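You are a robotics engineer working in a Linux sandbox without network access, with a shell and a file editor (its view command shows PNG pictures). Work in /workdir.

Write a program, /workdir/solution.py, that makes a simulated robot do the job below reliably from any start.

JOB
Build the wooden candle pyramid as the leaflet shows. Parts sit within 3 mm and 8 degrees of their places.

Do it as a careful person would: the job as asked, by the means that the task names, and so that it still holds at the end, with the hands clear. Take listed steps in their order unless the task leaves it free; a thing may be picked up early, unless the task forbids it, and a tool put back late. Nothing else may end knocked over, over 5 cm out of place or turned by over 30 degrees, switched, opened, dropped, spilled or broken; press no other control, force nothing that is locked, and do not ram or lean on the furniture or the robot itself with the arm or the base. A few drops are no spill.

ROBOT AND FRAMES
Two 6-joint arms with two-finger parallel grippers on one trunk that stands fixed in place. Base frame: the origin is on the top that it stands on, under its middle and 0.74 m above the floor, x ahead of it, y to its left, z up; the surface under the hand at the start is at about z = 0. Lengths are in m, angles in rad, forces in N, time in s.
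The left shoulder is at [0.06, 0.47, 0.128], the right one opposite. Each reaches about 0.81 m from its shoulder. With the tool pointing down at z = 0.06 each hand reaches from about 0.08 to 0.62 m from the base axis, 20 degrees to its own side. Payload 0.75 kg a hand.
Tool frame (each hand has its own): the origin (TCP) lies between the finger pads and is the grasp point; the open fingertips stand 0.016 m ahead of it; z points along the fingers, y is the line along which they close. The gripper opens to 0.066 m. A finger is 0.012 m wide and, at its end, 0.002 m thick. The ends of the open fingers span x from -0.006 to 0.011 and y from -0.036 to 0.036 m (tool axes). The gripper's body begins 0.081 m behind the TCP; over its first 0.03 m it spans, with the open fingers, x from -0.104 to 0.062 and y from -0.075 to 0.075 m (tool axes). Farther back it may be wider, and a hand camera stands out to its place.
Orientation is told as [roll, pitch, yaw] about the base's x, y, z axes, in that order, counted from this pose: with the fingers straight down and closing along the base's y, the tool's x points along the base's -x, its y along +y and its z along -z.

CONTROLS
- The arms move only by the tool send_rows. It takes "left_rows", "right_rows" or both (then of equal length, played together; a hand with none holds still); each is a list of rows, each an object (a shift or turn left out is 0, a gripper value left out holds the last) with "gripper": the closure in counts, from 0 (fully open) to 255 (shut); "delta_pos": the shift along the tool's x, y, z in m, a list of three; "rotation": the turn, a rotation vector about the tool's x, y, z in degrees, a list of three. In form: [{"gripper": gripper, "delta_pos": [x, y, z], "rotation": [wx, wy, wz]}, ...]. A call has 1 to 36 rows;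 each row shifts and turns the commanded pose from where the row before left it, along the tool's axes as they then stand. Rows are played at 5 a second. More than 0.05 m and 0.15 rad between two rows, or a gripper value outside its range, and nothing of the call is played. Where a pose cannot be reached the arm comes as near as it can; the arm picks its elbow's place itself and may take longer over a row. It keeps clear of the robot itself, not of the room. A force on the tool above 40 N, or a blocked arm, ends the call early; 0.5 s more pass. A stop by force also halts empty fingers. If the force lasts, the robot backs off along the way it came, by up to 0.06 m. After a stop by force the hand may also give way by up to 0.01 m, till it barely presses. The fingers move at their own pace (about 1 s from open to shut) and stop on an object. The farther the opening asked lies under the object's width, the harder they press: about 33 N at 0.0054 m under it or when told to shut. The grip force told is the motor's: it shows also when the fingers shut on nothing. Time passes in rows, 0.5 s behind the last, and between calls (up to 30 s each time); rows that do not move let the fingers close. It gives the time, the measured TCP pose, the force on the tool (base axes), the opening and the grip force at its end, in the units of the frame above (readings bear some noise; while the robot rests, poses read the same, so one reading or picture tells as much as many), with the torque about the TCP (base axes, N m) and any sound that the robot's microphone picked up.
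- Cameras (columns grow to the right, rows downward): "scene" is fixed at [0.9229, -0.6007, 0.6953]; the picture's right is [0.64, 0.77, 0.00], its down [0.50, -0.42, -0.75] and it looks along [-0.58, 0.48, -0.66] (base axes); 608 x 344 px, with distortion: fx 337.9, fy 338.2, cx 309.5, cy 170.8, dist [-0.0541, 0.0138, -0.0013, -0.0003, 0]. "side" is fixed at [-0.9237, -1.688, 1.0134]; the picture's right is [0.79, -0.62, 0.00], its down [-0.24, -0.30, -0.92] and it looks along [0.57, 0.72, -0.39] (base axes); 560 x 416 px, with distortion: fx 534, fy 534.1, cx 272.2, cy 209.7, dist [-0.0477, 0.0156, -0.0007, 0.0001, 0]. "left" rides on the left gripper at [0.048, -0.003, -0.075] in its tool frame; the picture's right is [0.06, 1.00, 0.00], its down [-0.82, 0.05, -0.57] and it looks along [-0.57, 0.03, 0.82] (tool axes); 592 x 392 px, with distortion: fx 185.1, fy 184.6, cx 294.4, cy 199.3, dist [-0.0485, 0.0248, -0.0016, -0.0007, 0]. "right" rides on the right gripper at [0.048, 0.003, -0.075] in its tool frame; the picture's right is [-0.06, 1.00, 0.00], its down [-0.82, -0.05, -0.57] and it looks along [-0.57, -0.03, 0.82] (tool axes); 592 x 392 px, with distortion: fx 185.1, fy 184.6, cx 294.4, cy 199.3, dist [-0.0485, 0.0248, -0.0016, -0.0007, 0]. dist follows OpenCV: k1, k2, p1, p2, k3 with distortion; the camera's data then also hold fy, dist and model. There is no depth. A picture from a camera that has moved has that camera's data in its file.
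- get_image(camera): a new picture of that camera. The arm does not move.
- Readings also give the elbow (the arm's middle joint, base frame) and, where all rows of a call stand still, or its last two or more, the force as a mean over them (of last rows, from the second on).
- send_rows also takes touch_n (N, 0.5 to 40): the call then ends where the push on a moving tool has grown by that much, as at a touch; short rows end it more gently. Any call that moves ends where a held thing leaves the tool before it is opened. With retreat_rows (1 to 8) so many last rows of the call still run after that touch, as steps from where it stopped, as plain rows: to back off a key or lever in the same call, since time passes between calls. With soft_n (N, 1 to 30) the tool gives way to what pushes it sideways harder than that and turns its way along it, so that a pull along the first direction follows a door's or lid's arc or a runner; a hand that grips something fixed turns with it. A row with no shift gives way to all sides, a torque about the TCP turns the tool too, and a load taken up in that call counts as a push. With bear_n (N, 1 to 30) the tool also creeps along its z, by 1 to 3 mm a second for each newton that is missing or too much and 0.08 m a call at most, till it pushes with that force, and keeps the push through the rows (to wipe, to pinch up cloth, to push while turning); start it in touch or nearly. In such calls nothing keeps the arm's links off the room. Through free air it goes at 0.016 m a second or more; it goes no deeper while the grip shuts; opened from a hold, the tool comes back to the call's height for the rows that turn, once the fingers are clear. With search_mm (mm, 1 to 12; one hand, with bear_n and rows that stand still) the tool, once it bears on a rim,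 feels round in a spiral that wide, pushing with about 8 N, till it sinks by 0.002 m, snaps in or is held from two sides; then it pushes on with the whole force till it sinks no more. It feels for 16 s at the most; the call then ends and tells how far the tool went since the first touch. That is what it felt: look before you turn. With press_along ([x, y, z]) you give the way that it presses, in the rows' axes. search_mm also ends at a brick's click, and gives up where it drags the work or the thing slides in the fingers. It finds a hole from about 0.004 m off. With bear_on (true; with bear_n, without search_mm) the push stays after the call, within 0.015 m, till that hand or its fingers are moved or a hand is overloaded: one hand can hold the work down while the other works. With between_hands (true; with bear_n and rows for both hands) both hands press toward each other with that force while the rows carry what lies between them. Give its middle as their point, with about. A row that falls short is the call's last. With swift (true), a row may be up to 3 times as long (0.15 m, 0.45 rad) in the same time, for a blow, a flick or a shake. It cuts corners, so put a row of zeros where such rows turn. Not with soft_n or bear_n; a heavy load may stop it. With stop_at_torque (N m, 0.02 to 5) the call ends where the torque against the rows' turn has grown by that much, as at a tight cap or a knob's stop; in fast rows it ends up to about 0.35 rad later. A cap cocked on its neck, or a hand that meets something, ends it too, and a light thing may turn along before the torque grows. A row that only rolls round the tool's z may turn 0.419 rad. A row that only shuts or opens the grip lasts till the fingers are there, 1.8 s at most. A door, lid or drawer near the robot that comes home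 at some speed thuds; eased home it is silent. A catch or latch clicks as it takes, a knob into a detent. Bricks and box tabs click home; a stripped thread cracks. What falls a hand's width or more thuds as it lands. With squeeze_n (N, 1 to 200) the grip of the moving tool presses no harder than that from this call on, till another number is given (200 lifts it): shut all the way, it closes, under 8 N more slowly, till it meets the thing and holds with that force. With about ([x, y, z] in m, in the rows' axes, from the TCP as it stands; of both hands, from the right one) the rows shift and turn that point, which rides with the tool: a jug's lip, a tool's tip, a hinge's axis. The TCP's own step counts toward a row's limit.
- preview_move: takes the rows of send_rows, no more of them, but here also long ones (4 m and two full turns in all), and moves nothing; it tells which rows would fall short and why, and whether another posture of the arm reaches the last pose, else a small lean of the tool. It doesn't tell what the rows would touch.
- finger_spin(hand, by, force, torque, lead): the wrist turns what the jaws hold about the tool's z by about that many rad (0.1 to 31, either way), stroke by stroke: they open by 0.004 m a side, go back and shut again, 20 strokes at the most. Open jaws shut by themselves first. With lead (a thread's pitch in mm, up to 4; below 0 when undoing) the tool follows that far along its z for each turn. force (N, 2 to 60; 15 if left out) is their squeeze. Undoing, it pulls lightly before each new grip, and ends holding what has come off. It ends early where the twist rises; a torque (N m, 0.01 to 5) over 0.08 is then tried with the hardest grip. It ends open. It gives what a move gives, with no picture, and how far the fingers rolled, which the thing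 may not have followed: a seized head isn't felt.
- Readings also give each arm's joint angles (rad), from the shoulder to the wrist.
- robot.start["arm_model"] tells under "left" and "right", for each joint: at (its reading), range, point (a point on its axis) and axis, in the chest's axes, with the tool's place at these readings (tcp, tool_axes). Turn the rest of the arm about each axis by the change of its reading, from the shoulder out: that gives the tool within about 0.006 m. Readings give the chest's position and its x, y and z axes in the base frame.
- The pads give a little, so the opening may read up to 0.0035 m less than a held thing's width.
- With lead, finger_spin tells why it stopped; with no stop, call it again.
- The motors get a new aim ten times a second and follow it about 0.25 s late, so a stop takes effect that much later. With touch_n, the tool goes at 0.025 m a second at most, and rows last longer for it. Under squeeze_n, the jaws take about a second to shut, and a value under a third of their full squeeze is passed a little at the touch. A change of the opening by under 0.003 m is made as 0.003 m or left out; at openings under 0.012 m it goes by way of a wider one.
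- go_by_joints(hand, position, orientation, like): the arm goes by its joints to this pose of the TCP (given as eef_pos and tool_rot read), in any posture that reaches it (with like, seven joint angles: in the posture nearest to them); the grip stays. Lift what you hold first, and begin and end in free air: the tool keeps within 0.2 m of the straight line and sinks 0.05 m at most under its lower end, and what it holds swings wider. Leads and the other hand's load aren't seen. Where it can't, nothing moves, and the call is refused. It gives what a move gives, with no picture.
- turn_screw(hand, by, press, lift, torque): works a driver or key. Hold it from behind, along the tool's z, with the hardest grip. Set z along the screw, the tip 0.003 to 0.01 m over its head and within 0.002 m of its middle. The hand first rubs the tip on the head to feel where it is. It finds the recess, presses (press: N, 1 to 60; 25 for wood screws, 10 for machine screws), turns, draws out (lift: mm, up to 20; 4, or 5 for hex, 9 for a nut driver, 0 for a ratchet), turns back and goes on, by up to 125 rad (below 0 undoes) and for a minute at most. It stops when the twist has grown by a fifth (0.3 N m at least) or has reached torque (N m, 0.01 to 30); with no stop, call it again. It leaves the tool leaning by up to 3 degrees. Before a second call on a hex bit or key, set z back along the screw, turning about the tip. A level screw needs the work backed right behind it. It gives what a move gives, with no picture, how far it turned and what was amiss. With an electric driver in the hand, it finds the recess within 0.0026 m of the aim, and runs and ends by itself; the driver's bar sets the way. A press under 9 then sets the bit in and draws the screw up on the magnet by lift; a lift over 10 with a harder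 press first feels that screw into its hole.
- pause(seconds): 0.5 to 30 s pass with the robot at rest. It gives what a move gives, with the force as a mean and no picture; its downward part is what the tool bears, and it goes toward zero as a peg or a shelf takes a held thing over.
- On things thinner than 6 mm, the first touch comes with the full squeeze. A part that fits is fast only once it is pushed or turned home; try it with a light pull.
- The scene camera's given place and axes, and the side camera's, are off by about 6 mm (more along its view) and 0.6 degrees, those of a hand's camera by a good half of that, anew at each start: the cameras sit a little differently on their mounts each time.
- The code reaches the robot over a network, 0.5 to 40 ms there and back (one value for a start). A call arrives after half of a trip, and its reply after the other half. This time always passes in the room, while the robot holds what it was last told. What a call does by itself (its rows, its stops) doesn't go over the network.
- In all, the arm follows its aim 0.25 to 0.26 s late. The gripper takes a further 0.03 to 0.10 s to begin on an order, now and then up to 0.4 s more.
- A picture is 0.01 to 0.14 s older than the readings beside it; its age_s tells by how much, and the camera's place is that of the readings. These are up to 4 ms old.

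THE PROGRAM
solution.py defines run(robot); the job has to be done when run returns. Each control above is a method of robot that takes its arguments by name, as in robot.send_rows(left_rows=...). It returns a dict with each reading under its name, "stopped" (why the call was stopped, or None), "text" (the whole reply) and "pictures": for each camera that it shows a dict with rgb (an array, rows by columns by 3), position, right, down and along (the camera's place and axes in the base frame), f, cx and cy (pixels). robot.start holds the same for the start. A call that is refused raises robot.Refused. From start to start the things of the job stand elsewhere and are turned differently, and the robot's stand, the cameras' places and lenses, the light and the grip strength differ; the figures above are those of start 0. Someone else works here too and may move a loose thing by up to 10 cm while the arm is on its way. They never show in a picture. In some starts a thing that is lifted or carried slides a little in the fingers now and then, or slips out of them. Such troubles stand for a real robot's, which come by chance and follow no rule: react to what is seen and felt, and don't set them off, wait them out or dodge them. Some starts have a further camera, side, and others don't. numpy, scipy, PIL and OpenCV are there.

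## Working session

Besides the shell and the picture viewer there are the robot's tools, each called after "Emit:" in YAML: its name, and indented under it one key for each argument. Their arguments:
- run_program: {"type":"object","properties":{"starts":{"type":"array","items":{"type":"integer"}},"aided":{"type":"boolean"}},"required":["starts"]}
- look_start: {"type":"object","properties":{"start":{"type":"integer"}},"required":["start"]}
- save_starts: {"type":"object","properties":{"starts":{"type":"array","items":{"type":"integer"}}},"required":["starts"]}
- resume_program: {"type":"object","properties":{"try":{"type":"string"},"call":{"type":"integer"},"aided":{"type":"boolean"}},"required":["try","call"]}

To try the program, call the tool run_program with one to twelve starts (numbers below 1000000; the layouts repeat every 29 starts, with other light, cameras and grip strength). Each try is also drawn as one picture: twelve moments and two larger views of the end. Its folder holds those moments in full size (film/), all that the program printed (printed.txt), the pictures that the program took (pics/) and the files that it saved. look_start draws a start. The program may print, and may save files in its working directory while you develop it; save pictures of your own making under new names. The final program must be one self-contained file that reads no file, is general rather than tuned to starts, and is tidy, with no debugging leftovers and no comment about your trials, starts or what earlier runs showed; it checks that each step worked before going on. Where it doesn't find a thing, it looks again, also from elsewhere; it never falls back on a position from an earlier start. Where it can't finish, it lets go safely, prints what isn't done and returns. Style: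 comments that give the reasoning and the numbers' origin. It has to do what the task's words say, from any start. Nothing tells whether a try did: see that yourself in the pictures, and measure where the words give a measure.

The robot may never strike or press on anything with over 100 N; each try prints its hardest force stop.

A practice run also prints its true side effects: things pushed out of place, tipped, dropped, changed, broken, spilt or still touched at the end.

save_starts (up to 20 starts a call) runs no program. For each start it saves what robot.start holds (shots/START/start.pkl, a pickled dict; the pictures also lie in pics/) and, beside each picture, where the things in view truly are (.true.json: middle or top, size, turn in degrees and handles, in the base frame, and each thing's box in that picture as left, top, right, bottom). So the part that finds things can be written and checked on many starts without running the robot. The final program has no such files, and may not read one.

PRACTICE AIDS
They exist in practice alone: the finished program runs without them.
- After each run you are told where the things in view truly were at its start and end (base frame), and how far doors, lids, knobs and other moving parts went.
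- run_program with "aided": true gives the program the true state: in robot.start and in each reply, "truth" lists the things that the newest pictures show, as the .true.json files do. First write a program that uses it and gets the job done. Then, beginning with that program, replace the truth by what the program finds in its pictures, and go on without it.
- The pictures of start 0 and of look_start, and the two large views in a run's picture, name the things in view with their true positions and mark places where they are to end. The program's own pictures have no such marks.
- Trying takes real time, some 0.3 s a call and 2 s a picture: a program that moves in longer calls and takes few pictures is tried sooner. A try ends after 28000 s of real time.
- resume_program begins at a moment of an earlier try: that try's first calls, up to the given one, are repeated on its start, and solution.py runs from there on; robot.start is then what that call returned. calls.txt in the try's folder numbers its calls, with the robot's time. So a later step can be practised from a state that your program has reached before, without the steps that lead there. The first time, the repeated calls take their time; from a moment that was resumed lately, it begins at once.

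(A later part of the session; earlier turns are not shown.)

```bash
cd /workdir && cat src/70_job.py
```

```text
# ---------------------------------------------------------------------------- the job

STEPS = [["turntable"], FIGURES, ["pillar"], ["candle"], ["yoke"], ["hub"], ["vane"], ["star"]]  # the leaflet's order


def bearing(T, point):
    """The direction of a point about the z axis of the pose T."""
    return np.arctan2(*apply(inv(T), point)[..., 1::-1].T)


class Job(Fitter):
    def seats(self, kind):
        """The free seats for parts of a kind. Heights and depths (mm) are those of the parts' solids."""
        base, (turntable,), (hub,) = self.base, self.all("turntable"), self.all("hub")

        def free(T):
            return all(np.linalg.norm(T[:3, 3] - body.own[:3, 3]) > 8 * MM for body in self.all(kind) if body.seated)

        if kind == "turntable":  # with a ring toward the figures' arm, so that it gets at all three
            toward = bearing(base.place, self.nearest(self.all("bell")[0]).shoulder)
            return [Seat(base, shift(z=18.1 * MM) @ turn(2, toward + np.add.outer([0, 120, 240], [-8, 0, 8]) * DEG), 9.8)]
        if kind in FIGURES:
            return [Seat(turntable, shift(*RINGS[FIGURES.index(kind)] * MM, 16.2 * MM) @ BEARINGS, 5.8)]
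        if kind == "pillar":
            return [Seat(base, T @ BEARINGS, 12.8) for T in filter(free, shift(*SOCKETS.T * MM, 18.2 * MM))]
        if kind == "candle":
            return [Seat(base, T @ BEARINGS, 11) for T in filter(free, shift(*CUPS.T * MM, 19 * MM))]
        if kind == "yoke":  # first over the spindle, then over the pillars' pegs
            return [Seat(base, shift(z=124.1 * MM) @ turn(2, np.arange(3) * 120 * DEG), 44, 14)]
        if kind == "hub":
            return [Seat(turntable, shift(z=134 * MM) @ BEARINGS, 16)]
        if kind == "vane":
            return [Seat(hub, list(filter(free, BEARINGS[::4] @ shift(21 * MM, 0, 38 * MM))), 18)]
        return [Seat(hub, shift(z=38.1 * MM) @ BEARINGS[::4], 10)]

    def nearest(self, body):
        return min(self.arms, key=lambda arm: np.linalg.norm(arm.shoulder - body.place[:3, 3]))

    def loose(self):
        """The parts of the leaflet's first step that isn't done."""
        steps = ([body for body in self.bodies if body.kind in kinds and not body.seated] for kinds in STEPS)
        return next(filter(None, steps), [])

    def take_next(self, loose):
        """Pick one of the loose parts. Returns it with the seats that it is meant for."""
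        def urgency(pair):
            """Far seats first, since the hand reaches over the near ones; parts that lie on others first, too."""
            body, seat = pair
            far = np.linalg.norm(self.nearest(body).shoulder - (seat.parent.place @ seat.poses[0])[:3, 3])
            return round(far, 3) * (body.kind != "vane"), round(apply(body.place, body.shape.middle)[2], 2)

        for body, seat in sorted(((body, seat) for body in loose for seat in self.seats(body.kind)), key=urgency, reverse=True):
            way = self.choose(body, seat)
            if way:
                self.turn_wheel(seat.parent, way[3])
                self.pick(body, *way[:3])
                return body, [seat]
        for body in loose:  # no grasp is known to lead to a seat, so the part may have to be laid down anew
            way = self.any_grasp(body)
            if way:
                self.pick(body, *way)
                return body, self.seats(body.kind)
        raise Lost(loose[0])

    def step(self):
        """Bring one more part into its place, or else get nearer to that."""
        loose = self.loose()
        for arm in self.arms:
            if arm.held and (arm.held not in loose or len(arm.failures) > 2):
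                self.put_down(arm)
        for body in loose:
            if body.kind == "vane" and body.parent:
                return self.push_home(body, *self.seats("vane"))
        held = [(body, self.seats(body.kind)) for body in loose if body.holder]
        body, seats = held[0] if held else self.take_next(loose)
        if any(self.insert(body, seat) for seat in seats):
            return
        for seat in seats:
            if self.hand_over(body, seat):
                self.insert(body, seat)
                return
        self.put_down(body.holder, seats[0])

    def set_wheels(self, loose):
        """Turn the wheels as the leaflet's view from above has them, to about 1 mm at the parts that they carry: the
        bell behind the front candle, and the star and two vanes square to that line. The turntable's turn is due
        before the pillars stand round it; the hub turns on it without taking it along."""
        (turntable,), (hub,), (star,) = map(self.all, ("turntable", "hub", "star"))
        if loose == self.all("pillar"):
            self.turn_wheel(turntable, FRONT - heading(turntable.own), 2 * DEG)
        elif not loose:
            slots = heading(hub.own @ star.own) - wrapped(heading(star.own), 60)
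            self.turn_wheel(hub, wrapped(FRONT + np.pi / 2 - slots, 180), 1.2 * DEG)

    def seek(self, body):
        """Find a thing again that was moved or has fallen; what it stands in may have gone with it."""
        root = body.chain[-1]
        centre = apply(body.place, body.shape.middle) * [1, 1, 0.5 * bool(body.parent)]
        top = max([2 * root.shape.radius] + [apply(b.place, b.shape.corners)[:, 2].max() for b in self.bodies if root in b.chain[1:]])
        top = min(top, 0.16 if root is not self.base else 0.25)
        for arm in self.arms:
            self.clear(arm, body)
        arms = self.free_arms(centre)
        self.unseen = [drum(centre, 200, top)]
        try:
            views = self.around(arms[0], centre, 6, (0.22 + top / 2, 0.32 + top / 2))
            gone = next((link for link in body.chain[::-1] if not self.confirm(views, link)), None)
            body.excused = gone is None
            if gone and not self.dropped_in(gone, views):
                self.relocate(gone, views, arms, centre)
        finally:
            self.unseen = []

    def clear(self, arm, lost):
        """Take an arm to its rest, whatever the lost body's last pose."""
        self.bodies.remove(lost)
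        try:
            self.rest(arm)
        finally:
            self.bodies.append(lost)

    def dropped_in(self, body, views):
        """Whether a part that fell just above a seat of its own has landed in it."""
        if body not in self.loose():
            return False
        before, last = (body.own, body.parent), body.place
        for seat in self.seats(body.kind):
            for T in seat.poses if body.kind in KEYED else seat.poses[:1]:
                if np.linalg.norm((seat.parent.place @ T - last)[:2, 3]) < 20 * MM:
                    body.own, body.parent = T, seat.parent
                    if self.confirm(views, body) and self.sits(body, T):
                        return True
        body.own, body.parent = before
        return False

    def relocate(self, body, views, arms, centre):
        """Search round the body's last place first, with more and more pictures, then all over the table."""
        body.attach()
        body.seated = False
        known = [b for b in self.bodies if body not in b.chain]
        beds = [kind for kind in ("rail", "rack", "holder", "base", "turntable") if COLOURS[kind] != COLOURS[body.kind]]
        region = surroundings(centre)
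        for attempt in range(4):
            if attempt == 1:
                self.rest(arms[-1].other)
                views += self.around(arms[-1], centre, 6)
            elif attempt:
                views, region = views + self.sweeps(RANDOM.uniform(-12, 12)), TABLE
            for view in views:
                view.bodies = known
            slack = 0.3 if body is self.base else 0.12 * (attempt == 3)  # what the base carries hides much of it
            for found in self.find(Finder(views, region, known, beds, slack), body.kind, last=body.own):
                note("found", body, attempt, found.place[:3, 3], found.place[2, :3])
                # What it carries stays where it was on it, so of its like turns the one nearest to the last counts.
                turned = heading(body.own) - heading(found.own)
                laden = len(known) < len(self.bodies) - 1
                body.own = found.own @ turn(2, laden * (turned - wrapped(turned, PERIOD.get(body.kind, 360))))
                return
        raise Trouble(f"the {body.kind} is not to be found")

    def inspect(self):
        """Look the pyramid over from both sides. True unless a vane or the star has worked loose."""
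        views, seated = [], [body for body in self.bodies if body.seated]
        for arm in self.arms:
            self.rest(arm.other)
            some = self.around(arm, self.base.place[:3, 3] + [0, 0, 0.12], 3, (0.24, 0.34), (15, 60))
            self.audit(some, 0.5, seated)
            views += some
        homes = {body: shift(*body.own[:2, 3], 38 * MM) @ turn(2, heading(body.own))
                 for body in seated if body.kind in ("vane", "star")}
        free = {body: spread(np.eye(4), (0.4, 0.4, 2), 2) if body in homes else play(body) for body in [self.base] + seated}
        memory, results = Memory(free, views), []
        for height in (0, 4 * MM):  # a fit keeps to the nearest edges, so it starts from both guesses
            for body, home in homes.items():
                body.own = home @ shift(z=height)
            found = fit(views, free)
            results.append([(found[body][0] - 0.05 * bool(height), found[body][1], change(home, body.own))
                            for body, home in homes.items()])
            memory.restore()
        for (body, home), guesses in zip(homes.items(), zip(*results)):
            note("inspect", *("%.1f/%.2f" % (miss[2] * 1e3, share) for share, count, miss in guesses))
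            _, count, miss = max(guesses, key=lambda guess: guess[0])
            if count > 30 and astray(body, miss):
                body.own, body.seated = home @ motion(miss), False
        return all(body.seated for body in seated)

    def build(self):
        """Work through the leaflet. Each part gets up to ten goes, whatever comes between."""
        lost, goes, most = None, 0, 0
        while goes < 10:
            done = sum(body.seated for body in self.bodies)
            if done > most:
                most, goes = done, 0
                for arm in self.arms:
                    arm.failures.clear()
                checkpoint(self, done)
            goes += 1
            try:
                if lost:
                    self.seek(lost)
                    lost = None
                loose = self.loose()
                if goes < 5:
                    self.set_wheels(loose)
                if not loose:
                    if self.inspect():
                        return
                elif loose[0].kind != "star" or goes > 1 or self.inspect():  # the star would be in the way of a vane
                    self.step()
            except SETBACKS as trouble:
                note("TROUBLE", trouble if isinstance(trouble, Trouble) else traceback.format_exc()[-400:].replace("\n", " "))
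                print(f"Trying again: {trouble}.")
                if isinstance(trouble, Lost) and not trouble.body.holder:
                    lost = trouble.body
        raise Trouble("ten goes brought no progress")

    def finish(self):
        """Let go of everything and take the hands clear."""
        for task in (self.put_down, self.rest):
            for arm in self.arms:
                if arm.held or task == self.rest:
                    try:
                        task(arm)
                    except SETBACKS as trouble:
                        print(f"Could not clear the {arm.side} hand: {trouble}.")


def run(robot):
    job = Job(robot)
    try:
        job.survey()
        job.build()
        print("The pyramid is built.")
    except SETBACKS as trouble:
        missing = [body.kind for body in job.bodies if any(body.kind in kinds for kinds in STEPS) and not body.seated]
        print(f"Stopped: {trouble}. Not in place: {', '.join(missing) or 'all parts' * (not job.base)}.")
    finally:
        job.finish()
```

```bash
cd /workdir && ./show 049_start158 'TURN|wheel|turn' 220 | head -30; echo; ./show 049_start160 '.' 200 800 880 | cut -c1-200 | head -80
```

```text
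82  find turntable 1.75 [0.291 0.261 0.000]
82  pick turntable left 20 [-0.0 -0.0 135.8] 8.1
84  track turntable 1 0.773 238 [-0.1 -0.7 -0.3 8.8 -5.4 -0.1] -0.007
88  track turntable 2 0.722 266 [-0.4 0.3 0.2 -12.1 10.9 1.1] 0.0585
96  grip turntable 0.733 302 [0.4 -0.0 -0.3 5.9 -2.4 7.6]
98  insert turntable left 0.618 [-1.1 0.2 1.5 0.1 1.1 -0.1]
100  grip turntable 0.743 301 [0.2 -0.0 0.1 -1.1 -0.8 1.2]
118  SEATED turntable [0.0 0.4 -0.2 1.4 -2.3 4.7]
234  turn turntable 39.4 left 1.08
239  track turntable 1 0.691 310 [-1.0 -0.4 0.4 -4.9 -4.7 5.9] 0.158
243  track turntable 2 0.727 286 [0.5 -0.0 -0.5 -1.1 1.5 -2.0] -0.0343
253  track turntable 1 0.713 267 [-0.2 0.0 -0.3 1.0 1.1 -0.2] -1.27
253  turned 38.3 vanes
798  turn hub -90 left 1.13
818  turned -91.6 vanes 0.0727 0.17 -1.19 0.0687
844  turn hub -30 right 0.972
1038  confirm turntable 0.677 232
1084  turn hub 57.3 right 0.957
1103  turned 55.9 vanes 0.554 0.114 0.0437 0.129 0.174 0.474
1103  turn hub 1.44 left 0.873
1121  turned 0.365 vanes 0.248 -0.00089 0.167 -0.255 -0.232 0.546

803  track vane 1 0.686 132 [-0.9 -0.1 0.3 0.7 1.4 3.4] 0.194
803  audit van 0.69/134
807  track vane 2 0.733 146 [0.4 0.0 -0.8 -0.1 -4.3 -0.2] -0.0096
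811  at grasp [-0.7 0.5 0.5 -1.4 -3.0 3.7]
812  shut 1.2 2.6
815  grip vane 0.704 50.3 [0.7 -0.1 0.3 -0.9 -1.2 0.7]
817  meet [0.196 0.041 0.155] 20
818  grip vane 0.763 48.4 [0.1 0.1 0.0 0.8 -1.4 -1.3]
820  track vane 1 0.764 80.4 [-2.4 2.8 1.3 -7.9 2.8 -7.4] -0.426
820  audit van 0.76/80
825  track vane 2 0.707 69.1 [1.2 1.1 -0.7 24.1 3.5 -0.7] -0.0391
829  at grasp [-0.1 0.5 0.3 -2.5 -3.7 -3.2]
830  shut 6.7 7.7
835  grip vane 0.66 70 [0.4 -0.1 0.4 -4.5 3.7 1.1]
838  insert vane left 1.13 [-1.1 0.4 1.0 0.4 1.6 -1.2]
840  grip vane 0.69 70 [0.2 0.1 -0.2 0.2 5.2 -0.5]
844  sight hub 0.77/98 bas 0.51/33 van 0.62/133 offset [-0.3 -1.1 29.3 10.2 -6.7 -0.7] grip [-0.1 0.0 -0.2 3.8 -4.6 -0.6] parent [0.5 0.6 0.2 3.2 0.1 3.2]
848  sight hub 0.79/94 bas 0.43/31 van 0.61/157 offset [0.5 0.2 21.9 -2.5 5.6 -6.3] grip [0.1 0.0 0.3 -1.3 4.2 -0.2] parent [-0.1 0.1 -0.3 -0.1 -3.1 3.8]
849  down 15.5 [0.8 1.1 14.5 -0.1 -1.0 -2.9] [0.6 -2.9 1.2]
850  down 9.51 [0.6 0.5 9.0 1.7 -1.0 0.2] [1.7 -5.3 1.1]
851  down 3.99 [0.4 0.8 1.5 1.5 -0.8 3.0] [2.4 -5.7 2.1]
852  down -1.5 [0.3 0.3 -0.9 3.4 1.4 0.8] [2.0 -6.1 2.9]
854  sight hub 0.79/125 bas 0.44/52 van 0.71/144 offset [-0.0 0.0 0.2 0.4 -32.4 -18.3] grip [0.5 -0.0 0.4 1.5 -0.1 0.6] parent [-0.3 0.4 0.1 31.4 12.9 19.8]
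859  sight hub 0.75/145 bas 0.56/91 van 0.79/163 offset [0.5 -0.3 0.5 -10.7 34.3 -3.6] grip [0.4 -1.1 -0.2 -19.4 64.7 13.0] parent [0.0 -0.1 0.2 8.2 8.2 4.2]
859  SEATED vane [0.5 -0.3 0.5 -10.7 34.3 -3.6]
859  CHECKPOINT 17
859  pick vane right 69.2 [9.8 -0.1 10.6] 7.7
863  track vane 1 0.795 102 [-0.0 -1.3 -0.0 15.9 9.1 9.8] 0.564
863  audit can 0.66/29 pil 0.68/41 pil 0.67/47 rai 0.81/70 tur 0.74/66 yok 0.66/51 tre 0.37/17 van 0.35/53 van 0.81/98 van 0.54/38
868  track vane 2 0.638 40.6 [0.1 1.3 -0.8 -2.3 -7.5 -12.0] -0.688
872  at grasp [-0.3 -0.2 0.1 1.2 -1.7 -2.7]
873  shut 6.7 7.7
876  grip vane 0.614 42.2 [-0.3 0.0 -0.3 -3.4 5.8 2.5]
876  down! vane
876  TROUBLE there is no place to put the vane down
876  down! vane
876  TROUBLE there is no place to put the vane down
876  down! vane
876  TROUBLE there is no place to put the vane down
876  down! vane
876  TROUBLE there is no place to put the vane down
876  down! vane
876  TROUBLE there is no place to put the vane down
876  down! vane
876  TROUBLE there is no place to put the vane down
876  down! vane
876  TROUBLE there is no place to put the vane down
876  down! vane
876  TROUBLE there is no place to put the vane down
876  down! vane
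876  TROUBLE there is no place to put the vane down
876  down! vane
876  TROUBLE there is no place to put the vane down
876  CRASH Traceback (most recent call last):
```

```bash
cd /workdir && cat src/60_put.py
```

```text
# ---------------------------------------------------------------------------- putting a part in

KEYED = ("yoke", "vane", "star")  # the parts whose turn about the vertical matters


def astray(body, miss):
    """Down in its seat a part has under 1 mm of play; one that has missed stands higher, far beside it, or askew.
    Heights are measured to 0.5 mm, but those of the long plain sticks only to 2.5 mm."""
    height = 3.5 * MM if body.kind in ("pillar", "candle") else 2 * MM
    return np.hypot(*miss[:2]) > 5 * MM or abs(miss[2]) > height or np.linalg.norm(miss[3:6 if body.kind in KEYED else 5]) > 6.5 * DEG


class Insertion:
    """Brings a held part down into its seat, with the other arm's camera as a second eye."""

    def __init__(self, space, body, seat, goal):
        self.space, self.body, self.seat, self.goal = space, body, seat, goal
        self.arm, self.eyes, self.attempt = body.holder, [body.holder], 0

    @property
    def doubt(self):
        """How high a part may seem to stop and yet be down. Heights are mostly measured to 2 mm, and under its rim
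        nothing but a hole's floor holds a part up; the more often it stops there, the surer that is."""
        return min(self.seat.mouths[-1] / 2, (3.5 + self.attempt) * MM)

    def above(self, height):
        """The hand's pose with the part this high over its place."""
        return self.seat.parent.place @ self.goal @ shift(z=height) @ inv(self.body.own)

    def offset(self):
        return change(self.seat.parent.place @ self.goal, self.body.place)

    def height(self):
        return self.offset()[2]

    def caught(self):
        """Whether a vane is so deep in its slot that it could lift the hub off the spindle if it were pulled."""
        return self.body.kind == "vane" and self.height() < self.seat.depth - 5 * MM

    def call_helper(self):
        helper = self.arm.other
        if helper.gap < 0.05:
            helper.grip(WIDEST)
        mouth = (self.seat.parent.place @ self.goal @ shift(z=self.seat.mouths[-1]))[:3, 3]
        reach = 100 * MM if self.body.kind in ("yoke", "turntable") else 35 * MM
        own = View(self.arm, self.arm.q, self.space.bodies)
        if any(self.space.go_and_see(helper, [self.body, self.seat.parent], mouth, reach, distance, own)
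               for distance in ((0.11, 0.2), (0.2, 0.32))):
            self.eyes.append(helper)

    def sight(self, afresh=False):
        """Measure the part against its seat, and see that both are there."""
        body, parent = self.body, self.seat.parent
        views = [self.space.look(arm) for arm in self.eyes]
        views[-1].mate = views[0]
        for view in views:
            view.C = view.arm.local @ view.expected
        before = body.own, parent.place  # dev
        riders = [b for b in self.space.riders(parent) if b is not body]
        free = {link: play(link) for link in parent.chain + riders + [body]}
        found = refit(views, free, body, afresh)
        if parent.spins and overall(found, [parent] + riders)[0] < SEEN + 0.1:
            found = fit_turned(views, free, parent, 18)
        note("sight", " ".join("%s %.2f/%d" % (b.kind[:3], s, n) for b, (s, n) in found.items() if b not in riders), "offset", self.offset() * 1e3, "grip", change(before[0], body.own) * 1e3, "parent", change(before[1], parent.place) * 1e3)
        for group in ([body], [parent] + riders):
            share, count = overall(found, group)
            if share < SEEN and count > 20:
                raise Lost(group[0])
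        for view in views:
            view.arm.local = view.C @ inv(view.expected)

    def wiggle(self, height, radius):
        """Two circles at this height, widening to the radius."""
        k = np.arange(1, 18)
        r = radius * np.minimum(k / 10, 1) * (k < 17)
        path = self.arm.joints(shift(r * np.cos(k * np.pi / 4), r * np.sin(k * np.pi / 4)) @ self.above(height))
        if np.isfinite(path).all():
            self.arm.follow(path)

    def lower(self, mouth, end, radius):
        """Feel the part past a mouth and down to a height. The arm is its own spring, of about 3.5 N a mm: an aim
        2.5 mm under the touch presses lightly, and circling then finds a hole that was just missed."""
        stuck = 0
        while self.height() > end + 0.8 * MM and stuck < (1 if self.height() < end + self.doubt else 2):
            height = self.height()
            aim = min(height, mouth) - 2.5 * MM if height > mouth - MM else max(height - 5 * MM, end - 1.5 * MM)
            self.arm.glide(self.above(aim), 1.7 * MM, 12 * MM)
            note("down", aim * 1e3, self.offset() * 1e3, self.arm.force)
            if self.height() > max(aim + 1.8 * MM, end + 0.8 * MM):
                self.wiggle(self.height() - 2.2 * MM, radius + stuck * 0.9 * MM)
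                note("wiggled", self.offset() * 1e3, self.arm.force)
            stuck = stuck + 1 if self.height() > min(height, mouth) - MM else 0

    def enter(self, mouth, end):
        """Try afresh from above the mouth until the part is down. The arm scatters by about 0.7 mm with each
        move, which is more than most holes allow, so a try may fail by chance."""
        for attempt in range(4):
            self.attempt = attempt
            self.arm.settle(self.above(mouth + 3 * MM), 0.7 * MM, 3 * MM)
            self.sight(attempt > 0)
            for again in (False, True):
                self.lower(mouth, end, (1.4 + 0.3 * attempt) * MM)
                self.sight()
                if self.height() < end + (self.doubt if again else 1.5 * MM) or self.caught():
                    return
                if self.height() > mouth - 2 * MM:
                    break
            self.arm.glide(self.above(mouth + 7 * MM), 3 * MM)
            self.arm.sync()
        raise Trouble(f"the {self.body.kind} won't go in")

    def bring_down(self):
        arm, mouths = self.arm, self.seat.mouths
        if self.caught():
            self.call_helper()
            self.sight()
            return self.lower(mouths[0], 0, 1.4 * MM)
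        arm.sync()
        self.space.check_grip(arm)
        arm.glide(self.above(mouths[0] + 11 * MM), 5 * MM)
        self.call_helper()
        self.sight(True)
        for mouth, end in zip(mouths, [*(mouths[1:] + 5 * MM), 0]):
            self.enter(mouth, end)

    def let_go(self):
        self.arm.glide(self.arm.hand())  # takes the spring out of the arm, or it would jump as it lets go
        self.body.attach(parent=self.seat.parent)
        self.space.release(self.arm, self.arm.width + LET_GO)

    def run(self):
        arm, body = self.arm, self.body
        arm.failures.append(self.above(0))
        try:
            self.bring_down()
        except Trouble:
            if body.holder and self.caught():
                self.let_go()
            elif body.holder:
                arm.glide(shift(z=np.clip(self.seat.depth + 20 * MM - self.height(), 0, 0.07)) @ arm.hand(), 4 * MM)
            raise
        self.let_go()
        self.sight(True)
        note("SEATED", body, self.offset() * 1e3)
        if not self.space.sits(body, self.goal):
            raise Trouble(f"the {body.kind} sits badly")


class Fitter(Hands):
    def sits(self, body, goal):
        """Count a part as seated if the pose just measured agrees with this one on its parent."""
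        miss = change(goal, body.own)
        if not astray(body, miss):
            body.own, body.seated = goal @ turn(2, miss[5]), True
            if body.kind == "hub":  # it can turn on the spindle
                body.attach(parent=self.base)
            elif body.kind == "turntable" and not self.riders(body):  # the ring nearest to the front is the bell's
                body.own = body.own @ turn(2, FRONT + wrapped(heading(body.own) - FRONT, 120) - heading(body.own))
        return body.seated

    def insert(self, body, seat):
        """Put a held part into the seat. False if it is not held so that it can get there."""
        arm = body.holder
        arm.local = np.eye(4)
        held = shift(z=1.5 * MM) @ body.own[None]  # the fingertips may land that much too early
        (cost,), (angle,) = self.turned_costs(arm, body, seat, held, arm.width)
        if np.isinf(cost) or arm.width < 3 * MM:  # by its blade, a vane can't be guided
            return False
        self.turn_wheel(seat.parent, angle)
        cost = self.seat_costs(arm, body, seat, held, arm.width)[0]
        self.rest(arm.other)
        self.audit([self.look(arm.other)], 0.6, [self.base])
        for k in np.argsort(cost)[:min(5, np.isfinite(cost).sum())]:
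            insertion = Insertion(self, body, seat, seat.poses[k])
            if self.travel(arm, arm.joints(insertion.above(seat.depth + 20 * MM))):
                note("insert", body, arm.side, cost[k], arm.q)
                insertion.run()
                return True
        return False

    def push_home(self, body, seat):
        """Take a new hold on a vane that is stuck in its slot, and press it down."""
        seat.poses = seat.poses[[np.linalg.norm(seat.poses[:, :3, 3] - body.own[:3, 3], axis=1).argmin()]]
        ways = [(arm, *self.onward(arm, body, seat)) for arm in self.arms if not arm.held]
        arm, G, widths, cost, angles = min(ways, key=lambda way: way[3].min())
        k = cost.argmin()
        if np.isinf(cost[k]):
            raise Trouble("no hand gets at a vane that is stuck")
        note("push", body, arm.side, body.own[2, 3] * 1e3 - 38)
        self.turn_wheel(seat.parent, angles[k])
        self.rest(arm.other)
        self.take(arm, body, G[k], widths[k])
        Insertion(self, body, seat, seat.poses[0]).run()
```

```bash
cd /workdir && cat src/55_take.py
```

```text
# ---------------------------------------------------------------------------- taking a part

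class Hands(Planner):
    def track(self, views, body):
        """Find a body, and what it stands in, afresh in views of one arm. That arm's own errors end up in
        their poses, where they do no harm to a grasp close by."""
        for view in views:
            view.spread = spread(shift(z=0.12), 0.25, 0.08)
        root, before = body.chain[-1], Memory(body.chain, [])
        if root is not self.base:  # of which little shows from close to the pyramid
            search(views, root, play(root, 2.0 if len(views) == 1 else 1.0))
        wheel = next((link for link in body.chain if link.spins), body)
        group = [wheel] + self.riders(wheel) if body.seated else [body]
        free = {link: play(link) for link in body.chain + group}
        fit_turned(views, free, wheel, 18 * wheel.spins)
        best = Memory(free, views)
        share, count = overall(fit(views[-1:], free, WIDE_FIT[-1:]), group)  # it may have been moved since the first view
        best.restore()
        note("track", body, len(views), share, count, change(before.bodies[root], root.own) * 1e3, heading(inv(before.bodies[wheel]) @ wheel.own) / DEG)
        if share < SEEN and count > 8:
            before.restore()
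            raise Lost(body)
        if turn_over(views, body):
            raise Trouble("the vane lies the other way round")

    def reach(self, arm, body, G, width, aloft=False):
        """Bring the open fingers round a body for the grasp G, after two looks from different sides."""
        def target(back=0.0):
            return body.place @ inv(G) @ shift(z=-back)

        arm.local, wide = np.eye(4), opening(body, width)
        arm.failures.append(target())  # until it has worked
        centre, ready = (target() @ PAD)[:3, 3], arm.joints(target(45 * MM))
        if arm.gap < 0.05:
            arm.grip(WIDEST)
        if not aloft and body.chain[-1] is not self.base:
            # Whatever has been moved may stand anywhere within 0.1 m, so the first look is from above all of it.
            self.unseen = [drum(centre, 130, apply(body.place, body.shape.corners)[:, 2].max())]
        try:
            seen = self.go_and_see(arm, [body], centre, 50 * MM, (0.11, 0.24), View(arm, ready, self.bodies), ready)
        finally:
            self.unseen = []
        views = [self.look(arm)] if seen else []
        if views:
            self.track(views, body)
            self.audit(views, 0.3)
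        if not self.travel(arm, arm.joints(target(45 * MM)), wide):
            raise Trouble(f"no way to the {body.kind}")
        arm.sync()
        arm.glide(target(26 * MM))
        views.append(self.look(arm))
        self.track(views, body)
        try:
            arm.settle(target(12 * MM), 1.5 * MM)
            arm.settle(target(), step=4 * MM)
        except Trouble:
            self.release(arm, wide)
            raise
        note("at grasp", change(arm.hand(), target()) * 1e3)

    def take(self, arm, body, G, width, aloft=False):
        """Close the fingers on a body with the grasp G."""
        self.reach(arm, body, G, width, aloft)
        arm.grip(0)
        note("shut", arm.gap * 1e3, width * 1e3)
        if not max(width - PAD_GIVE, EMPTY) < arm.gap < width + 2.5 * MM:
            self.release(arm, opening(body, width))
            raise Trouble(f"the fingers missed the {body.kind}")
        # The pads centre the part and square it to themselves; along them it stays as it was met.
        body.attach(holder=arm)
        square, widths, _, _ = grasps(body.kind, True)
        slips = change(PAD, body.own @ inv(square[widths == width]) @ PAD)
        k = np.linalg.norm(slips * [10, 10, 10, 1, 1, 1], axis=1).argmin()
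        slip, G = slips[k] * [1, 0, 1, 0, 1, 0], square[widths == width][k]
        body.own, body.seated, arm.width = PAD @ motion(slip) @ inv(PAD) @ G, False, width
        arm.failures.pop()

    def release(self, arm, gap):
        """Open the fingers and draw them back along themselves, as far as the arm can."""
        arm.grip(gap)
        H = arm.hand() @ shift(z=-np.array([45, 30, 15]) * MM)
        for back in H[np.isfinite(arm.joints(H)).all(1)][:1]:
            arm.glide(back, 6 * MM)

    def check_grip(self, arm):
        """Look at the part in the fingers, which may have let it slide."""
        body, views = arm.held, [self.look(arm)]
        before = body.own
        share, _ = refit(views, {body: play(body, 1.5)}, body)[body]
        note("grip", body, share, _, change(PAD, body.own @ inv(before) @ PAD) * 1e3)
        if share > SEEN:
            return
        # It may have slipped far, and hang in any turn from any of its points that pass between the pads.
        points, fits = apply(before, body.shape.skin), []
        points = thinned(points[np.abs(points[:, 1]) < arm.width / 2] * [1, 0, 1], 12 * MM)
        body.own, turns = before, PAD @ turn(1, np.arange(0, 360, 15) * DEG)
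        for _, body.own in search(views, body, play(body, 4), (turns[:, None] @ pose(-points) @ before).reshape(-1, 4, 4), 150)[:8]:
            share, count = refit(views, {body: play(body, 1.5)}, body)[body]
            fits.append((share * min(count / 45, 1), body.own))
        share, body.own = max([(SEEN + 0.15, before)] + fits, key=lambda found: found[0])
        note("swung", body, share, change(PAD, body.own @ inv(before) @ PAD) * 1e3)
        if np.linalg.norm(change(before, body.own) * [10, 10, 10, 1, 1, 1]) > 0.2:
            raise Trouble(f"the {body.kind} has slipped in the fingers")

    def pick(self, body, arm, G, width):
        note("pick", body, arm.side, lean(G @ FINGERS_DOWN) / DEG, (inv(G) @ PAD)[:3, 3] * 1e3, width * 1e3)
        self.rest(arm.other)
        self.take(arm, body, G, width)
        arm.glide(shift(z=18 * MM) @ arm.hand(), 4 * MM)
        arm.glide(shift(z=22 * MM) @ arm.hand())
        self.check_grip(arm)

    def hand_over(self, body, seat):
        """Pass a part to the other hand, so that it suits the seat. False if there is no way."""
        giver, taker = body.holder, body.holder.other
        self.rest(taker)
        meetings = self.meetings(giver, body, body.own, giver.width, self.onward(taker, body, seat))
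        meeting = next((m for m in meetings if self.travel(giver, m[0])), None)
        if meeting is None:
            return False
        note("meet", giver.hand()[:3, 3], lean(meeting[1] @ FINGERS_DOWN) / DEG)
        self.check_grip(giver)
        body.attach()
        try:
            self.take(taker, body, *meeting[1:3], aloft=True)
        finally:
            if not body.holder and giver.gap > EMPTY:
                body.attach(holder=giver)
        self.release(giver, giver.width + LET_GO)
        self.rest(giver)
        self.check_grip(taker)
        return True

    def put_down(self, arm, seat=None):
        """Set what the arm holds down on the bare table, upright if it can stand and the arm can do that, and
        if possible so that it can be taken from there to the seat."""
        body, count, spots = arm.held, 600, []
        note("down!", body)
        self.rest(arm.other)
        arm.local, held = np.eye(4), body.own
        solids, skin = self.solids(arm, (body, arm.other)), SLIM[body.shape]
        for rest in rests(body.kind)[:2] * (body.kind != "star") + [resting(body.kind, up) for up in FALLEN[body.kind]]:
            high = 0.5 * MM + 6 * MM * RANDOM.random(count) ** 4  # fingers that reach under it need room
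            yaw, roll = turn(2, RANDOM.uniform(-np.pi, np.pi, (2, count)))
            T = shift(*RANDOM.uniform((0.1, -0.35), (0.45, 0.35), (count, 2)).T, high) @ yaw @ rest
            T = T @ roll if body.kind in ROUND else T
            cost = self.costs(arm, T @ inv(held), arm.width + LET_GO, 40 * MM, solids) + high / MM
            cost[least_distance(apply(T, skin), np.full(len(skin), 25 * MM), solids, False) < 4 * MM] = np.inf
            spots += list(T[np.argsort(cost)[:min(6, np.isfinite(cost).sum())]])

        def handy(T):
            body.holder, body.own = None, T
            way = self.choose(body, seat)
            body.holder, body.own = arm, held
            return way is not None

        for T in itertools.chain(filter(handy, spots if seat else []), spots):
            if self.travel(arm, arm.joints(shift(z=40 * MM) @ T @ inv(held))):
                arm.sync()
                arm.settle(T @ inv(held), MM, 4 * MM)
                body.attach()
                return self.release(arm, arm.width + LET_GO)
        raise Trouble(f"there is no place to put the {body.kind} down")

    def turn_wheel(self, wheel, angle, within=12 * DEG):
        """Turn the turntable or the hub, stroke by stroke, as far as a free hand can."""
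        goal = wheel.own @ turn(2, angle)
        for _ in range(5):
            left = heading(inv(wheel.own) @ goal)
            if abs(left) < within or not any(self.stroke(wheel, left / parts) for parts in (1, 2, 3) if abs(left) / parts < 100 * DEG):
                return

    def stroke(self, wheel, angle):
        """Turn the turntable by its spindle, or the hub by a blade. False if no hand can."""
        handles = [body for body in self.all("vane") if body.parent is wheel]
        if handles:
            # Gripped, a vane would work loose. It is pushed along between fingers that stand 2.5 mm off its blade's
            # edges, where that is widest: 95 mm from the axis. The hub lags by that gap (1.7 degrees) and by the vane's
            # play in its slot (2.7). On a short way back, the other finger sets the vane straight again.
            G, cost = pinches(shift(73.8 * MM, 0, 8.1 * MM) @ turn(0, 28.5 * DEG) @ BOTH_WAYS, -7, TILTS)
            width, gap, ends = WIDEST - OPEN, 44.8 * MM, angle + np.sign(angle) * np.array([1.7 + 2.7, -1.7]) * DEG
        else:
            (G, widths, cost, _), handles, gap, ends = grasps(wheel.kind), [wheel], 0, [angle]
            G, cost, width = G[widths == widths[0]], cost[widths == widths[0]], widths[0]
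        start, ways = wheel.own, []
        for arm, handle in ((arm, handle) for arm in self.arms if not arm.held for handle in handles):
            along = []
            for turned in np.linspace(0, ends[0], 5):
                wheel.own = start @ turn(2, turned)
                along.append(self.pick_costs(arm, handle, G, np.full(len(G), width)))
            total = cost + np.max(along, 0)
            ways.append((total.min(), arm, handle, G[total.argmin()]))
        wheel.own = start
        cost, arm, handle, G = min(ways, key=lambda way: way[0])
        if np.isinf(cost):
            return False
        note("turn", wheel, angle / DEG, arm.side, cost)
        self.rest(arm.other)
        self.reach(arm, handle, G, width)
        arm.grip(gap)
        arm.failures.pop()
        axis, H = wheel.place, arm.hand()
        try:
            for first, last in zip([0, *ends], ends):
                turns = np.linspace(first, last, 6 + int(abs(last - first) / (3 * DEG)))
                arc = arm.joints(axis @ turn(2, turns[1:]) @ inv(axis) @ H)
                if np.isfinite(arc[0]).all():
                    arm.follow(arc[np.isfinite(arc).all(1).cumprod() > 0])
            arm.glide(arm.hand())
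        finally:
            wheel.own = wheel.own @ turn(2, heading(inv(axis) @ arm.hand() @ inv(H) @ axis) + angle - ends[-1])
            self.release(arm, width + OPEN)
        self.track([self.look(arm)], handle)
        note("turned", heading(inv(start) @ wheel.own) / DEG, "vanes", *[wrapped(heading(b.own), 60) / DEG for b in handles if b is not wheel])
        return True
```

```bash
cd /workdir && cat src/50_grasp.py
```

```text
# ---------------------------------------------------------------------------- choosing grasps

PAD = shift(3.5 * MM, 0, 11 * MM)  # the middle of a pad in the fingers' frame; its tip is 6.5 mm on and 10 mm wide
BEARINGS = turn(2, np.arange(0, 360, 15) * DEG)
OPEN, LET_GO = 11 * MM, 8 * MM  # how much wider than a part the fingers are before they take it, and after
TILTS, ANY_TILT = range(-30, 61, 10), range(-70, 131, 10)
# Where round parts are held: their width there, the height above which the fingertips stay (mm), and a cost.
# A part may slide by some millimetres on the way, so the shallow hold on the hub's collar comes last.
ROUND = dict(turntable=[(8.1, 105, 0), (8.1, 128, 0)], tree=[(23.6, 9, 0)], snowman=[(23.2, 12, 0)], bell=[(18.9, 20, 0)],
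             pillar=[(15.8, 66, 0), (15.8, 94, 0)], candle=[(13.4, 38, 0), (13.4, 48, 0.1), (13.4, 16, 0.8)], hub=[(16, 39.3, 2.5)])
TURNS = np.array(sorted(range(-150, 181, 30), key=abs)) * DEG  # by which a wheel may bring a seat nearer
TWISTS = np.array([0, 15, -15, 30, -30, 42, -42]) * DEG  # by which the closing fingers may turn the star in its holder
BOTH_WAYS = turn(2, np.array([0, np.pi]))


def opening(body, width):
    """The gap with which the fingers come at a part; the star may stand askew between them."""
    return width + (30 * MM if body.kind == "star" and body.spins else OPEN)


def pinches(frames, floor, tilts):
    """A part's poses in fingers that close along the frames' y, tilted by these degrees with the camera on the
    lower side. The cost prefers 25 degrees, from where the camera sees under the part."""
    frames = np.reshape(frames, (-1, 4, 4))
    t = np.repeat(np.array(tilts) * DEG, len(frames))
    height = shift(z=floor * MM + 6.5 * MM * np.cos(t) + 5 * MM * np.abs(np.sin(t)))
    return PAD @ turn(1, t) @ inv(np.tile(frames, (len(tilts), 1, 1)) @ height @ FINGERS_DOWN), 0.012 * np.abs(t / DEG - 25)


def flat_pinches(places):
    """A part's poses in fingers that close along the z of these frames, from all sides."""
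    G = PAD @ inv((np.reshape(places, (-1, 1, 4, 4)) @ BEARINGS @ turn(0, np.pi / 2)).reshape(-1, 1, 4, 4) @ BOTH_WAYS)
    return G.reshape(-1, 4, 4), np.zeros(G.size // 16)


def grasps(kind, fallen=False):
    """All grasps of a part: its poses in the fingers, its widths there, their costs, and which serve to put it in."""
    sets = []

    def add(pinched, width, extra=0.0, final=True, shallower=0.0):
        G, cost = pinched
        sets.append((shift(z=shallower * MM) @ G, np.full(len(G), width * MM), cost + extra, np.full(len(G), final)))

    for width, floor, extra in ROUND.get(kind, ()):
        add(pinches(BEARINGS, floor, ANY_TILT if fallen else TILTS), width, extra)
        if fallen and kind != "hub":  # close to the table, only the pads' ends get at it
            add(pinches(BEARINGS, floor, ANY_TILT), width, extra + 0.3, shallower=3.5)
    if kind == "hub":
        # Its disc leaves the open fingers 2 mm a side. Well tilted, they slide past it and can't lift it by chance.
        add(pinches(BEARINGS, 18.5, (40, 50, 60)), 62, -1.2)
        if fallen:
            add(pinches(BEARINGS, 18.5, range(70, 291, 15)), 62, final=False)
            add(pinches(BEARINGS @ turn(0, np.pi), -14, ANY_TILT), 31.6, final=False)
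            add(flat_pinches(BEARINGS[::2] @ shift(24 * MM, 0, 27 * MM)), 22, final=False)
    elif kind == "yoke":
        for out, extra in ((30, 0), (39, 0.3)):  # nearer its middle, its weight turns it less in the fingers
            arms = turn(2, np.arange(3) * 120 * DEG)[:, None] @ shift(out * MM) @ BOTH_WAYS
            add(pinches(arms, 1.8, TILTS), 21.8, extra)
    elif kind == "star":
        add(pinches(BOTH_WAYS, 23, TILTS), 6.6)
        if fallen:
            add(pinches(BEARINGS[::6], 2, range(70, 111, 10)), 7.4, final=False, shallower=4.3)
    elif kind == "vane":
        for floor, extra in ((1.8, 0), (3.6, 0.4)):
            add(pinches(shift(9 * MM) @ BOTH_WAYS, floor, TILTS), 7.7, extra)
        # One that lies is taken by its blade, or else by its bar or peg, and has to change hands.
        for out, shallower, extra in ((52, 0, 0.3), (52, 8, 0.9), (64, 0, 0), (64, 8, 0.3), (74, 4, 0.3), (74, 14, 1.0)):
            add(flat_pinches(shift(out * MM, 0, 8.1 * MM) @ turn(0, 28.5 * DEG)), 2.6, extra, False, shallower)
        for frame, width in ((shift(17 * MM, 0, 7 * MM), 14), (shift(z=-9 * MM) @ turn(1, np.pi / 2), 10),
                             (shift(14 * MM, 0, 7 * MM) @ turn(0, np.pi / 2), 7.7)):
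            for shallower in (0, 3, 5):
                add(flat_pinches(frame), width, 1.5 + 0.2 * shallower, False, shallower)
    return [np.concatenate(column) for column in zip(*sets)]


class Seat:
    """Where a part goes: its possible poses on a parent, and the heights above them (mm) at which it has to
    find a hole or a pin."""

    def __init__(self, parent, poses, *mouths):
        self.parent, self.poses, self.mouths = parent, np.reshape(poses, (-1, 4, 4)), np.array(mouths) * MM
        self.depth = self.mouths[0]


class Planner(Survey):
    def costs(self, arm, H, gap, lift, solids, carried=None):
        """The cost of working at each hand pose H, infinite where it can't be done. The hand must also get
        45 mm back along its fingers, and up by `lift`, where it need not clear what it carries."""
        flat = H.reshape(-1, 4, 4)
        _, first, back = np.unique(np.round(flat[:, :3].reshape(-1, 12) + 1e-4, 3), axis=0, return_index=True, return_inverse=True)
        flat = flat[first]
        Q = arm.joints(np.array([flat @ shift(z=-d * MM) for d in (0, 12, 26, 45)] + [shift(z=lift * s) @ flat for s in (0.5, 1)]))
        cost, room = ease(Q).max(0), np.full(len(flat), AMPLE)
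        for k, joints in enumerate(Q):
            alive = np.isfinite(cost) & (room > 2 * MM)
            if alive.any():
                near = solids + ([(carried.shape, carried.place)] if carried and k < 4 else [])
                room[alive] = np.min([room[alive], self.room(arm.hand(joints[alive]), gap, near),
                                      self.elbow_room(arm, joints[alive], solids)], 0)
        for failure in arm.failures:
            cost += 1.5 * np.exp(-((change(failure, flat) / ([0.05] * 3 + [0.5] * 3)) ** 2).sum(1))
        return np.where(room > 2 * MM, cost + 6 * MM / np.maximum(room, MM), np.inf)[back.ravel()].reshape(H.shape[:-2])

    def pick_costs(self, arm, body, G, widths):
        solids, cost = self.solids(arm, (body, arm.other)), np.full(len(G), np.inf)
        for width in np.unique(widths):
            some = widths == width
            cost[some] = self.costs(arm, body.place @ inv(G[some]), opening(body, width), 40 * MM, solids, body)
        return cost

    def seat_costs(self, arm, body, seat, G, width):
        """For each grasp and each pose of the seat."""
        H = seat.parent.place @ seat.poses @ inv(G)[:, None]
        return self.costs(arm, H, width + LET_GO, seat.depth + 20 * MM, self.solids(arm, (body, arm.other)))

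    def turned_costs(self, arm, body, seat, G, width):
        """For each grasp the least cost of putting the part in, and the turn that the seat's wheel needs for it."""
        wheel, start, costs = seat.parent, seat.parent.own, []
        angles = TURNS if body.kind in FIGURES + ["vane"] else TURNS[:1]
        for angle in angles:
            wheel.own = start @ turn(2, angle)
            costs.append(self.seat_costs(arm, body, seat, G, width).min(1) + (1 + 0.25 * abs(angle)) * bool(angle))
        wheel.own = start
        return np.min(costs, 0), angles[np.argmin(costs, 0)]

    def onward(self, arm, body, seat):
        """All grasps of the part, their widths, the costs of putting it in with each, and the wheel's turns for that."""
        G, widths, cost, final = grasps(body.kind, lean(body.place) > 0.5 and not body.holder)
        there, angles = np.full(len(G), np.inf), np.zeros(len(G))
        for width in np.unique(widths[final]):
            some = final & (widths == width)
            there[some], angles[some] = self.turned_costs(arm, body, seat, G[some], width)
        return G, widths, cost + there, angles

    def any_grasp(self, body):
        """A way to get hold of a part where no square grasp will do, as (arm, pose in the fingers, width), or None.
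        The fingers come at it askew, and it turns as they shut."""
        G, widths, cost, _ = grasps(body.kind, lean(body.place) > 0.5)
        for degrees in (0.1, 5, 10, 16):
            some = RANDOM.integers(len(G), size=5000)
            sizes = [1.5 * MM, 0.7 * MM, 0.4 * MM, degrees * DEG, 5 * DEG, degrees * DEG / 2]
            skew = RANDOM.uniform(-1.7, 1.7, (len(some), 6)) * sizes
            skewed = PAD @ motion(skew) @ inv(PAD) @ G[some]
            own = cost[some] + 3 * np.abs(skew[:, 3])
            total = own + [self.pick_costs(arm, body, skewed, widths[some]) for arm in self.arms]
            if np.isfinite(total).sum() > 5 or np.isfinite(total).any() and degrees > 10:
                side, k = np.unravel_index(total.argmin(), total.shape)
                return self.arms[side], skewed[k], widths[some[k]]
        return None

    def choose(self, body, seat):
        """The best way to pick a part for a seat, as (arm, pose in the fingers, width, the wheel's turn), or None.
        It changes hands on the way only if it must."""
        G, widths, own, _ = grasps(body.kind, lean(body.place) > 0.5)
        twists = TWISTS if body.spins and not body.seated else TWISTS[:1]
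        twisted = {arm: np.array([self.pick_costs(arm, body, G @ turn(2, a), widths) + abs(a) for a in twists]) for arm in self.arms}
        picks = {arm: twisted[arm].min(0) for arm in self.arms}
        if not np.isfinite(list(picks.values())).any():
            return None
        onward = {arm: self.onward(arm, body, seat) for arm in self.arms}
        for direct in (True, False):
            ways = sorted((cost, k, arm.side) for arm in self.arms if direct or np.isfinite(onward[arm.other][2]).any()
                          for k, cost in enumerate(picks[arm] + (onward[arm][2] if direct else own)) if np.isfinite(cost))
            for _, k, side in ways[:12] + ways[12::1 + len(ways) // 25]:
                arm = self.arms[side == "right"]
                if direct:
                    angles = [onward[arm][3][k]]
                else:
                    angles = [angle for *_, angle in self.meetings(arm, body, G[k], widths[k], onward[arm.other])]
                if angles:
                    return arm, G[k] @ turn(2, twists[twisted[arm][:, k].argmin()]), widths[k], angles[0]
        return None

    def meetings(self, giver, body, held, width, onward):
        """Where a part, held like this, can pass to the other hand: the giver's joints, the taker's grasp, its
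        width, and the wheel's turn that goes with it."""
        taker, (G, widths, cost, angles) = giver.other, onward
        fit = np.flatnonzero(np.isfinite(cost))
        if not len(fit):
            return []
        # In the part's frame: the taker has to get in past the giver's fingers, and these out past the taker's.
        solids = [(shape, inv(held) @ shift(z=-back * MM) @ shift(y=s * min(width + LET_GO, WIDEST) / 2))
                  for s, shape in FINGERS + [(0, PALM)] for back in (0, 20, 45)]
        room = np.zeros(len(fit))
        for same in np.unique(widths[fit]):
            some = widths[fit] == same
            room[some] = np.min([self.room(inv(G[fit[some]]) @ shift(z=-back * MM), same + OPEN, solids, False)
                                 for back in (0, 20, 45)], 0)
        cost = cost[fit] + np.where(room > 4 * MM, 12 * MM / np.maximum(room, MM), np.inf)
        fit, cost = (x[np.argsort(cost)[:min(24, np.isfinite(cost).sum())]] for x in (fit, cost))
        if not len(fit):
            return []
        n = 4000
        spot = RANDOM.uniform([0.1, -0.3, 0.1], [0.5, 0.3, 0.36], (n, 3))
        bearing = np.arctan2(*(spot - giver.shoulder).T[1::-1]) + RANDOM.normal(0, 0.6, n)
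        H = pose(spot) @ turn(2, bearing) @ turn(1, -RANDOM.uniform(0, 1.3, n)) @ FINGERS_DOWN @ turn(2, RANDOM.uniform(-2.5, 2.5, n))
        own = np.maximum(ease(giver.joints(H)), ease(giver.joints(H @ shift(z=-45 * MM))))
        H, own = H[np.isfinite(own)], own[np.isfinite(own)]
        T = (H @ held)[:, None] @ inv(G[fit])
        # A part that drops here should fall on the bare table, and not far.
        over = np.min([np.hypot(*(H[:, :2, 3] - apply(b.place, b.shape.middle[None])[0, :2]).T) - b.shape.radius
                       for b in self.bodies if b is not body and b.kind not in ("leaflet", "rail")], 0)
        total = (cost + np.maximum(ease(taker.joints(T)), ease(taker.joints(T @ shift(z=-45 * MM))))
                 + (own + 2 * H[:, 2, 3] + 8 * np.clip(0.05 - over, 0, 0.1))[:, None])
        found, solids = [], self.solids(giver, (body, taker))
        for i, k in zip(*np.unravel_index(np.argsort(total, None)[:300], total.shape)):
            if np.isfinite(total[i, k]) and len(found) < 3 and all(
                    self.room(P @ shift(z=-np.array([0, 45 * MM])), 0.04, solids).min() > 20 * MM for P in (H[i], T[i, k])):
                if least_distance(apply(H[i] @ held, body.shape.skin)[None], np.zeros(len(body.shape.skin)), solids)[0] > 25 * MM:
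                    found.append((giver.joints(H[i]), G[fit[k]], widths[fit[k]], angles[fit[k]]))
        return found

    def sharpness(self, view, bodies, centre, reach):
        """How well a view would pin down each body's place (a 3 x 3 matrix), by its edges near the centre.
        Along the line of sight it is not trusted."""
        result, along = [], unit(centre - view.C[:3, 3])
        for body, (points, _, normal, _, weight) in zip(bodies, view.edges(bodies)):
            P = apply(view.seen(body), points)
            g = normal * view.f / P[:, 2:]
            g = np.c_[g, -(g * P[:, :2]).sum(1) / P[:, 2]] @ view.C[:3, :3].T @ (np.eye(3) - np.outer(along, along))
            near = np.exp(-((apply(view.C, P) - centre) ** 2).sum(1) / reach ** 2)
            result.append(g.T @ (g * (weight * near)[:, None]) + np.eye(3) / (3 * MM) ** 2)
        return np.array(result)

    def go_and_see(self, arm, bodies, centre, reach, distance, partner=None, near=None):
        """Take the arm to where its view of the bodies adds most to the partner view's, preferring joints close
        to `near`. False if there is no such place."""
        known = self.sharpness(partner, bodies, centre, reach) if partner else 0
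        Q = arm.joints(aimed(centre, distance, (12, 80), 4000) @ inv(arm.eye))
        effort = 0.1 * ease(Q) + 0.06 * np.abs(Q - (arm.q if near is None else near)).max(1)
        some = np.flatnonzero(np.isfinite(effort))[:260]
        some = some[self.clearance(arm, Q[some]) > 16 * MM][:50]
        cost = [np.log(np.trace(np.linalg.inv(known + self.sharpness(View(arm, q, self.bodies), bodies, centre, reach)),
                                axis1=1, axis2=2).sum()) / 2 for q in Q[some]] + effort[some]
        return any(self.travel(arm, Q[k]) for k in some[np.argsort(cost)[:5]])
```

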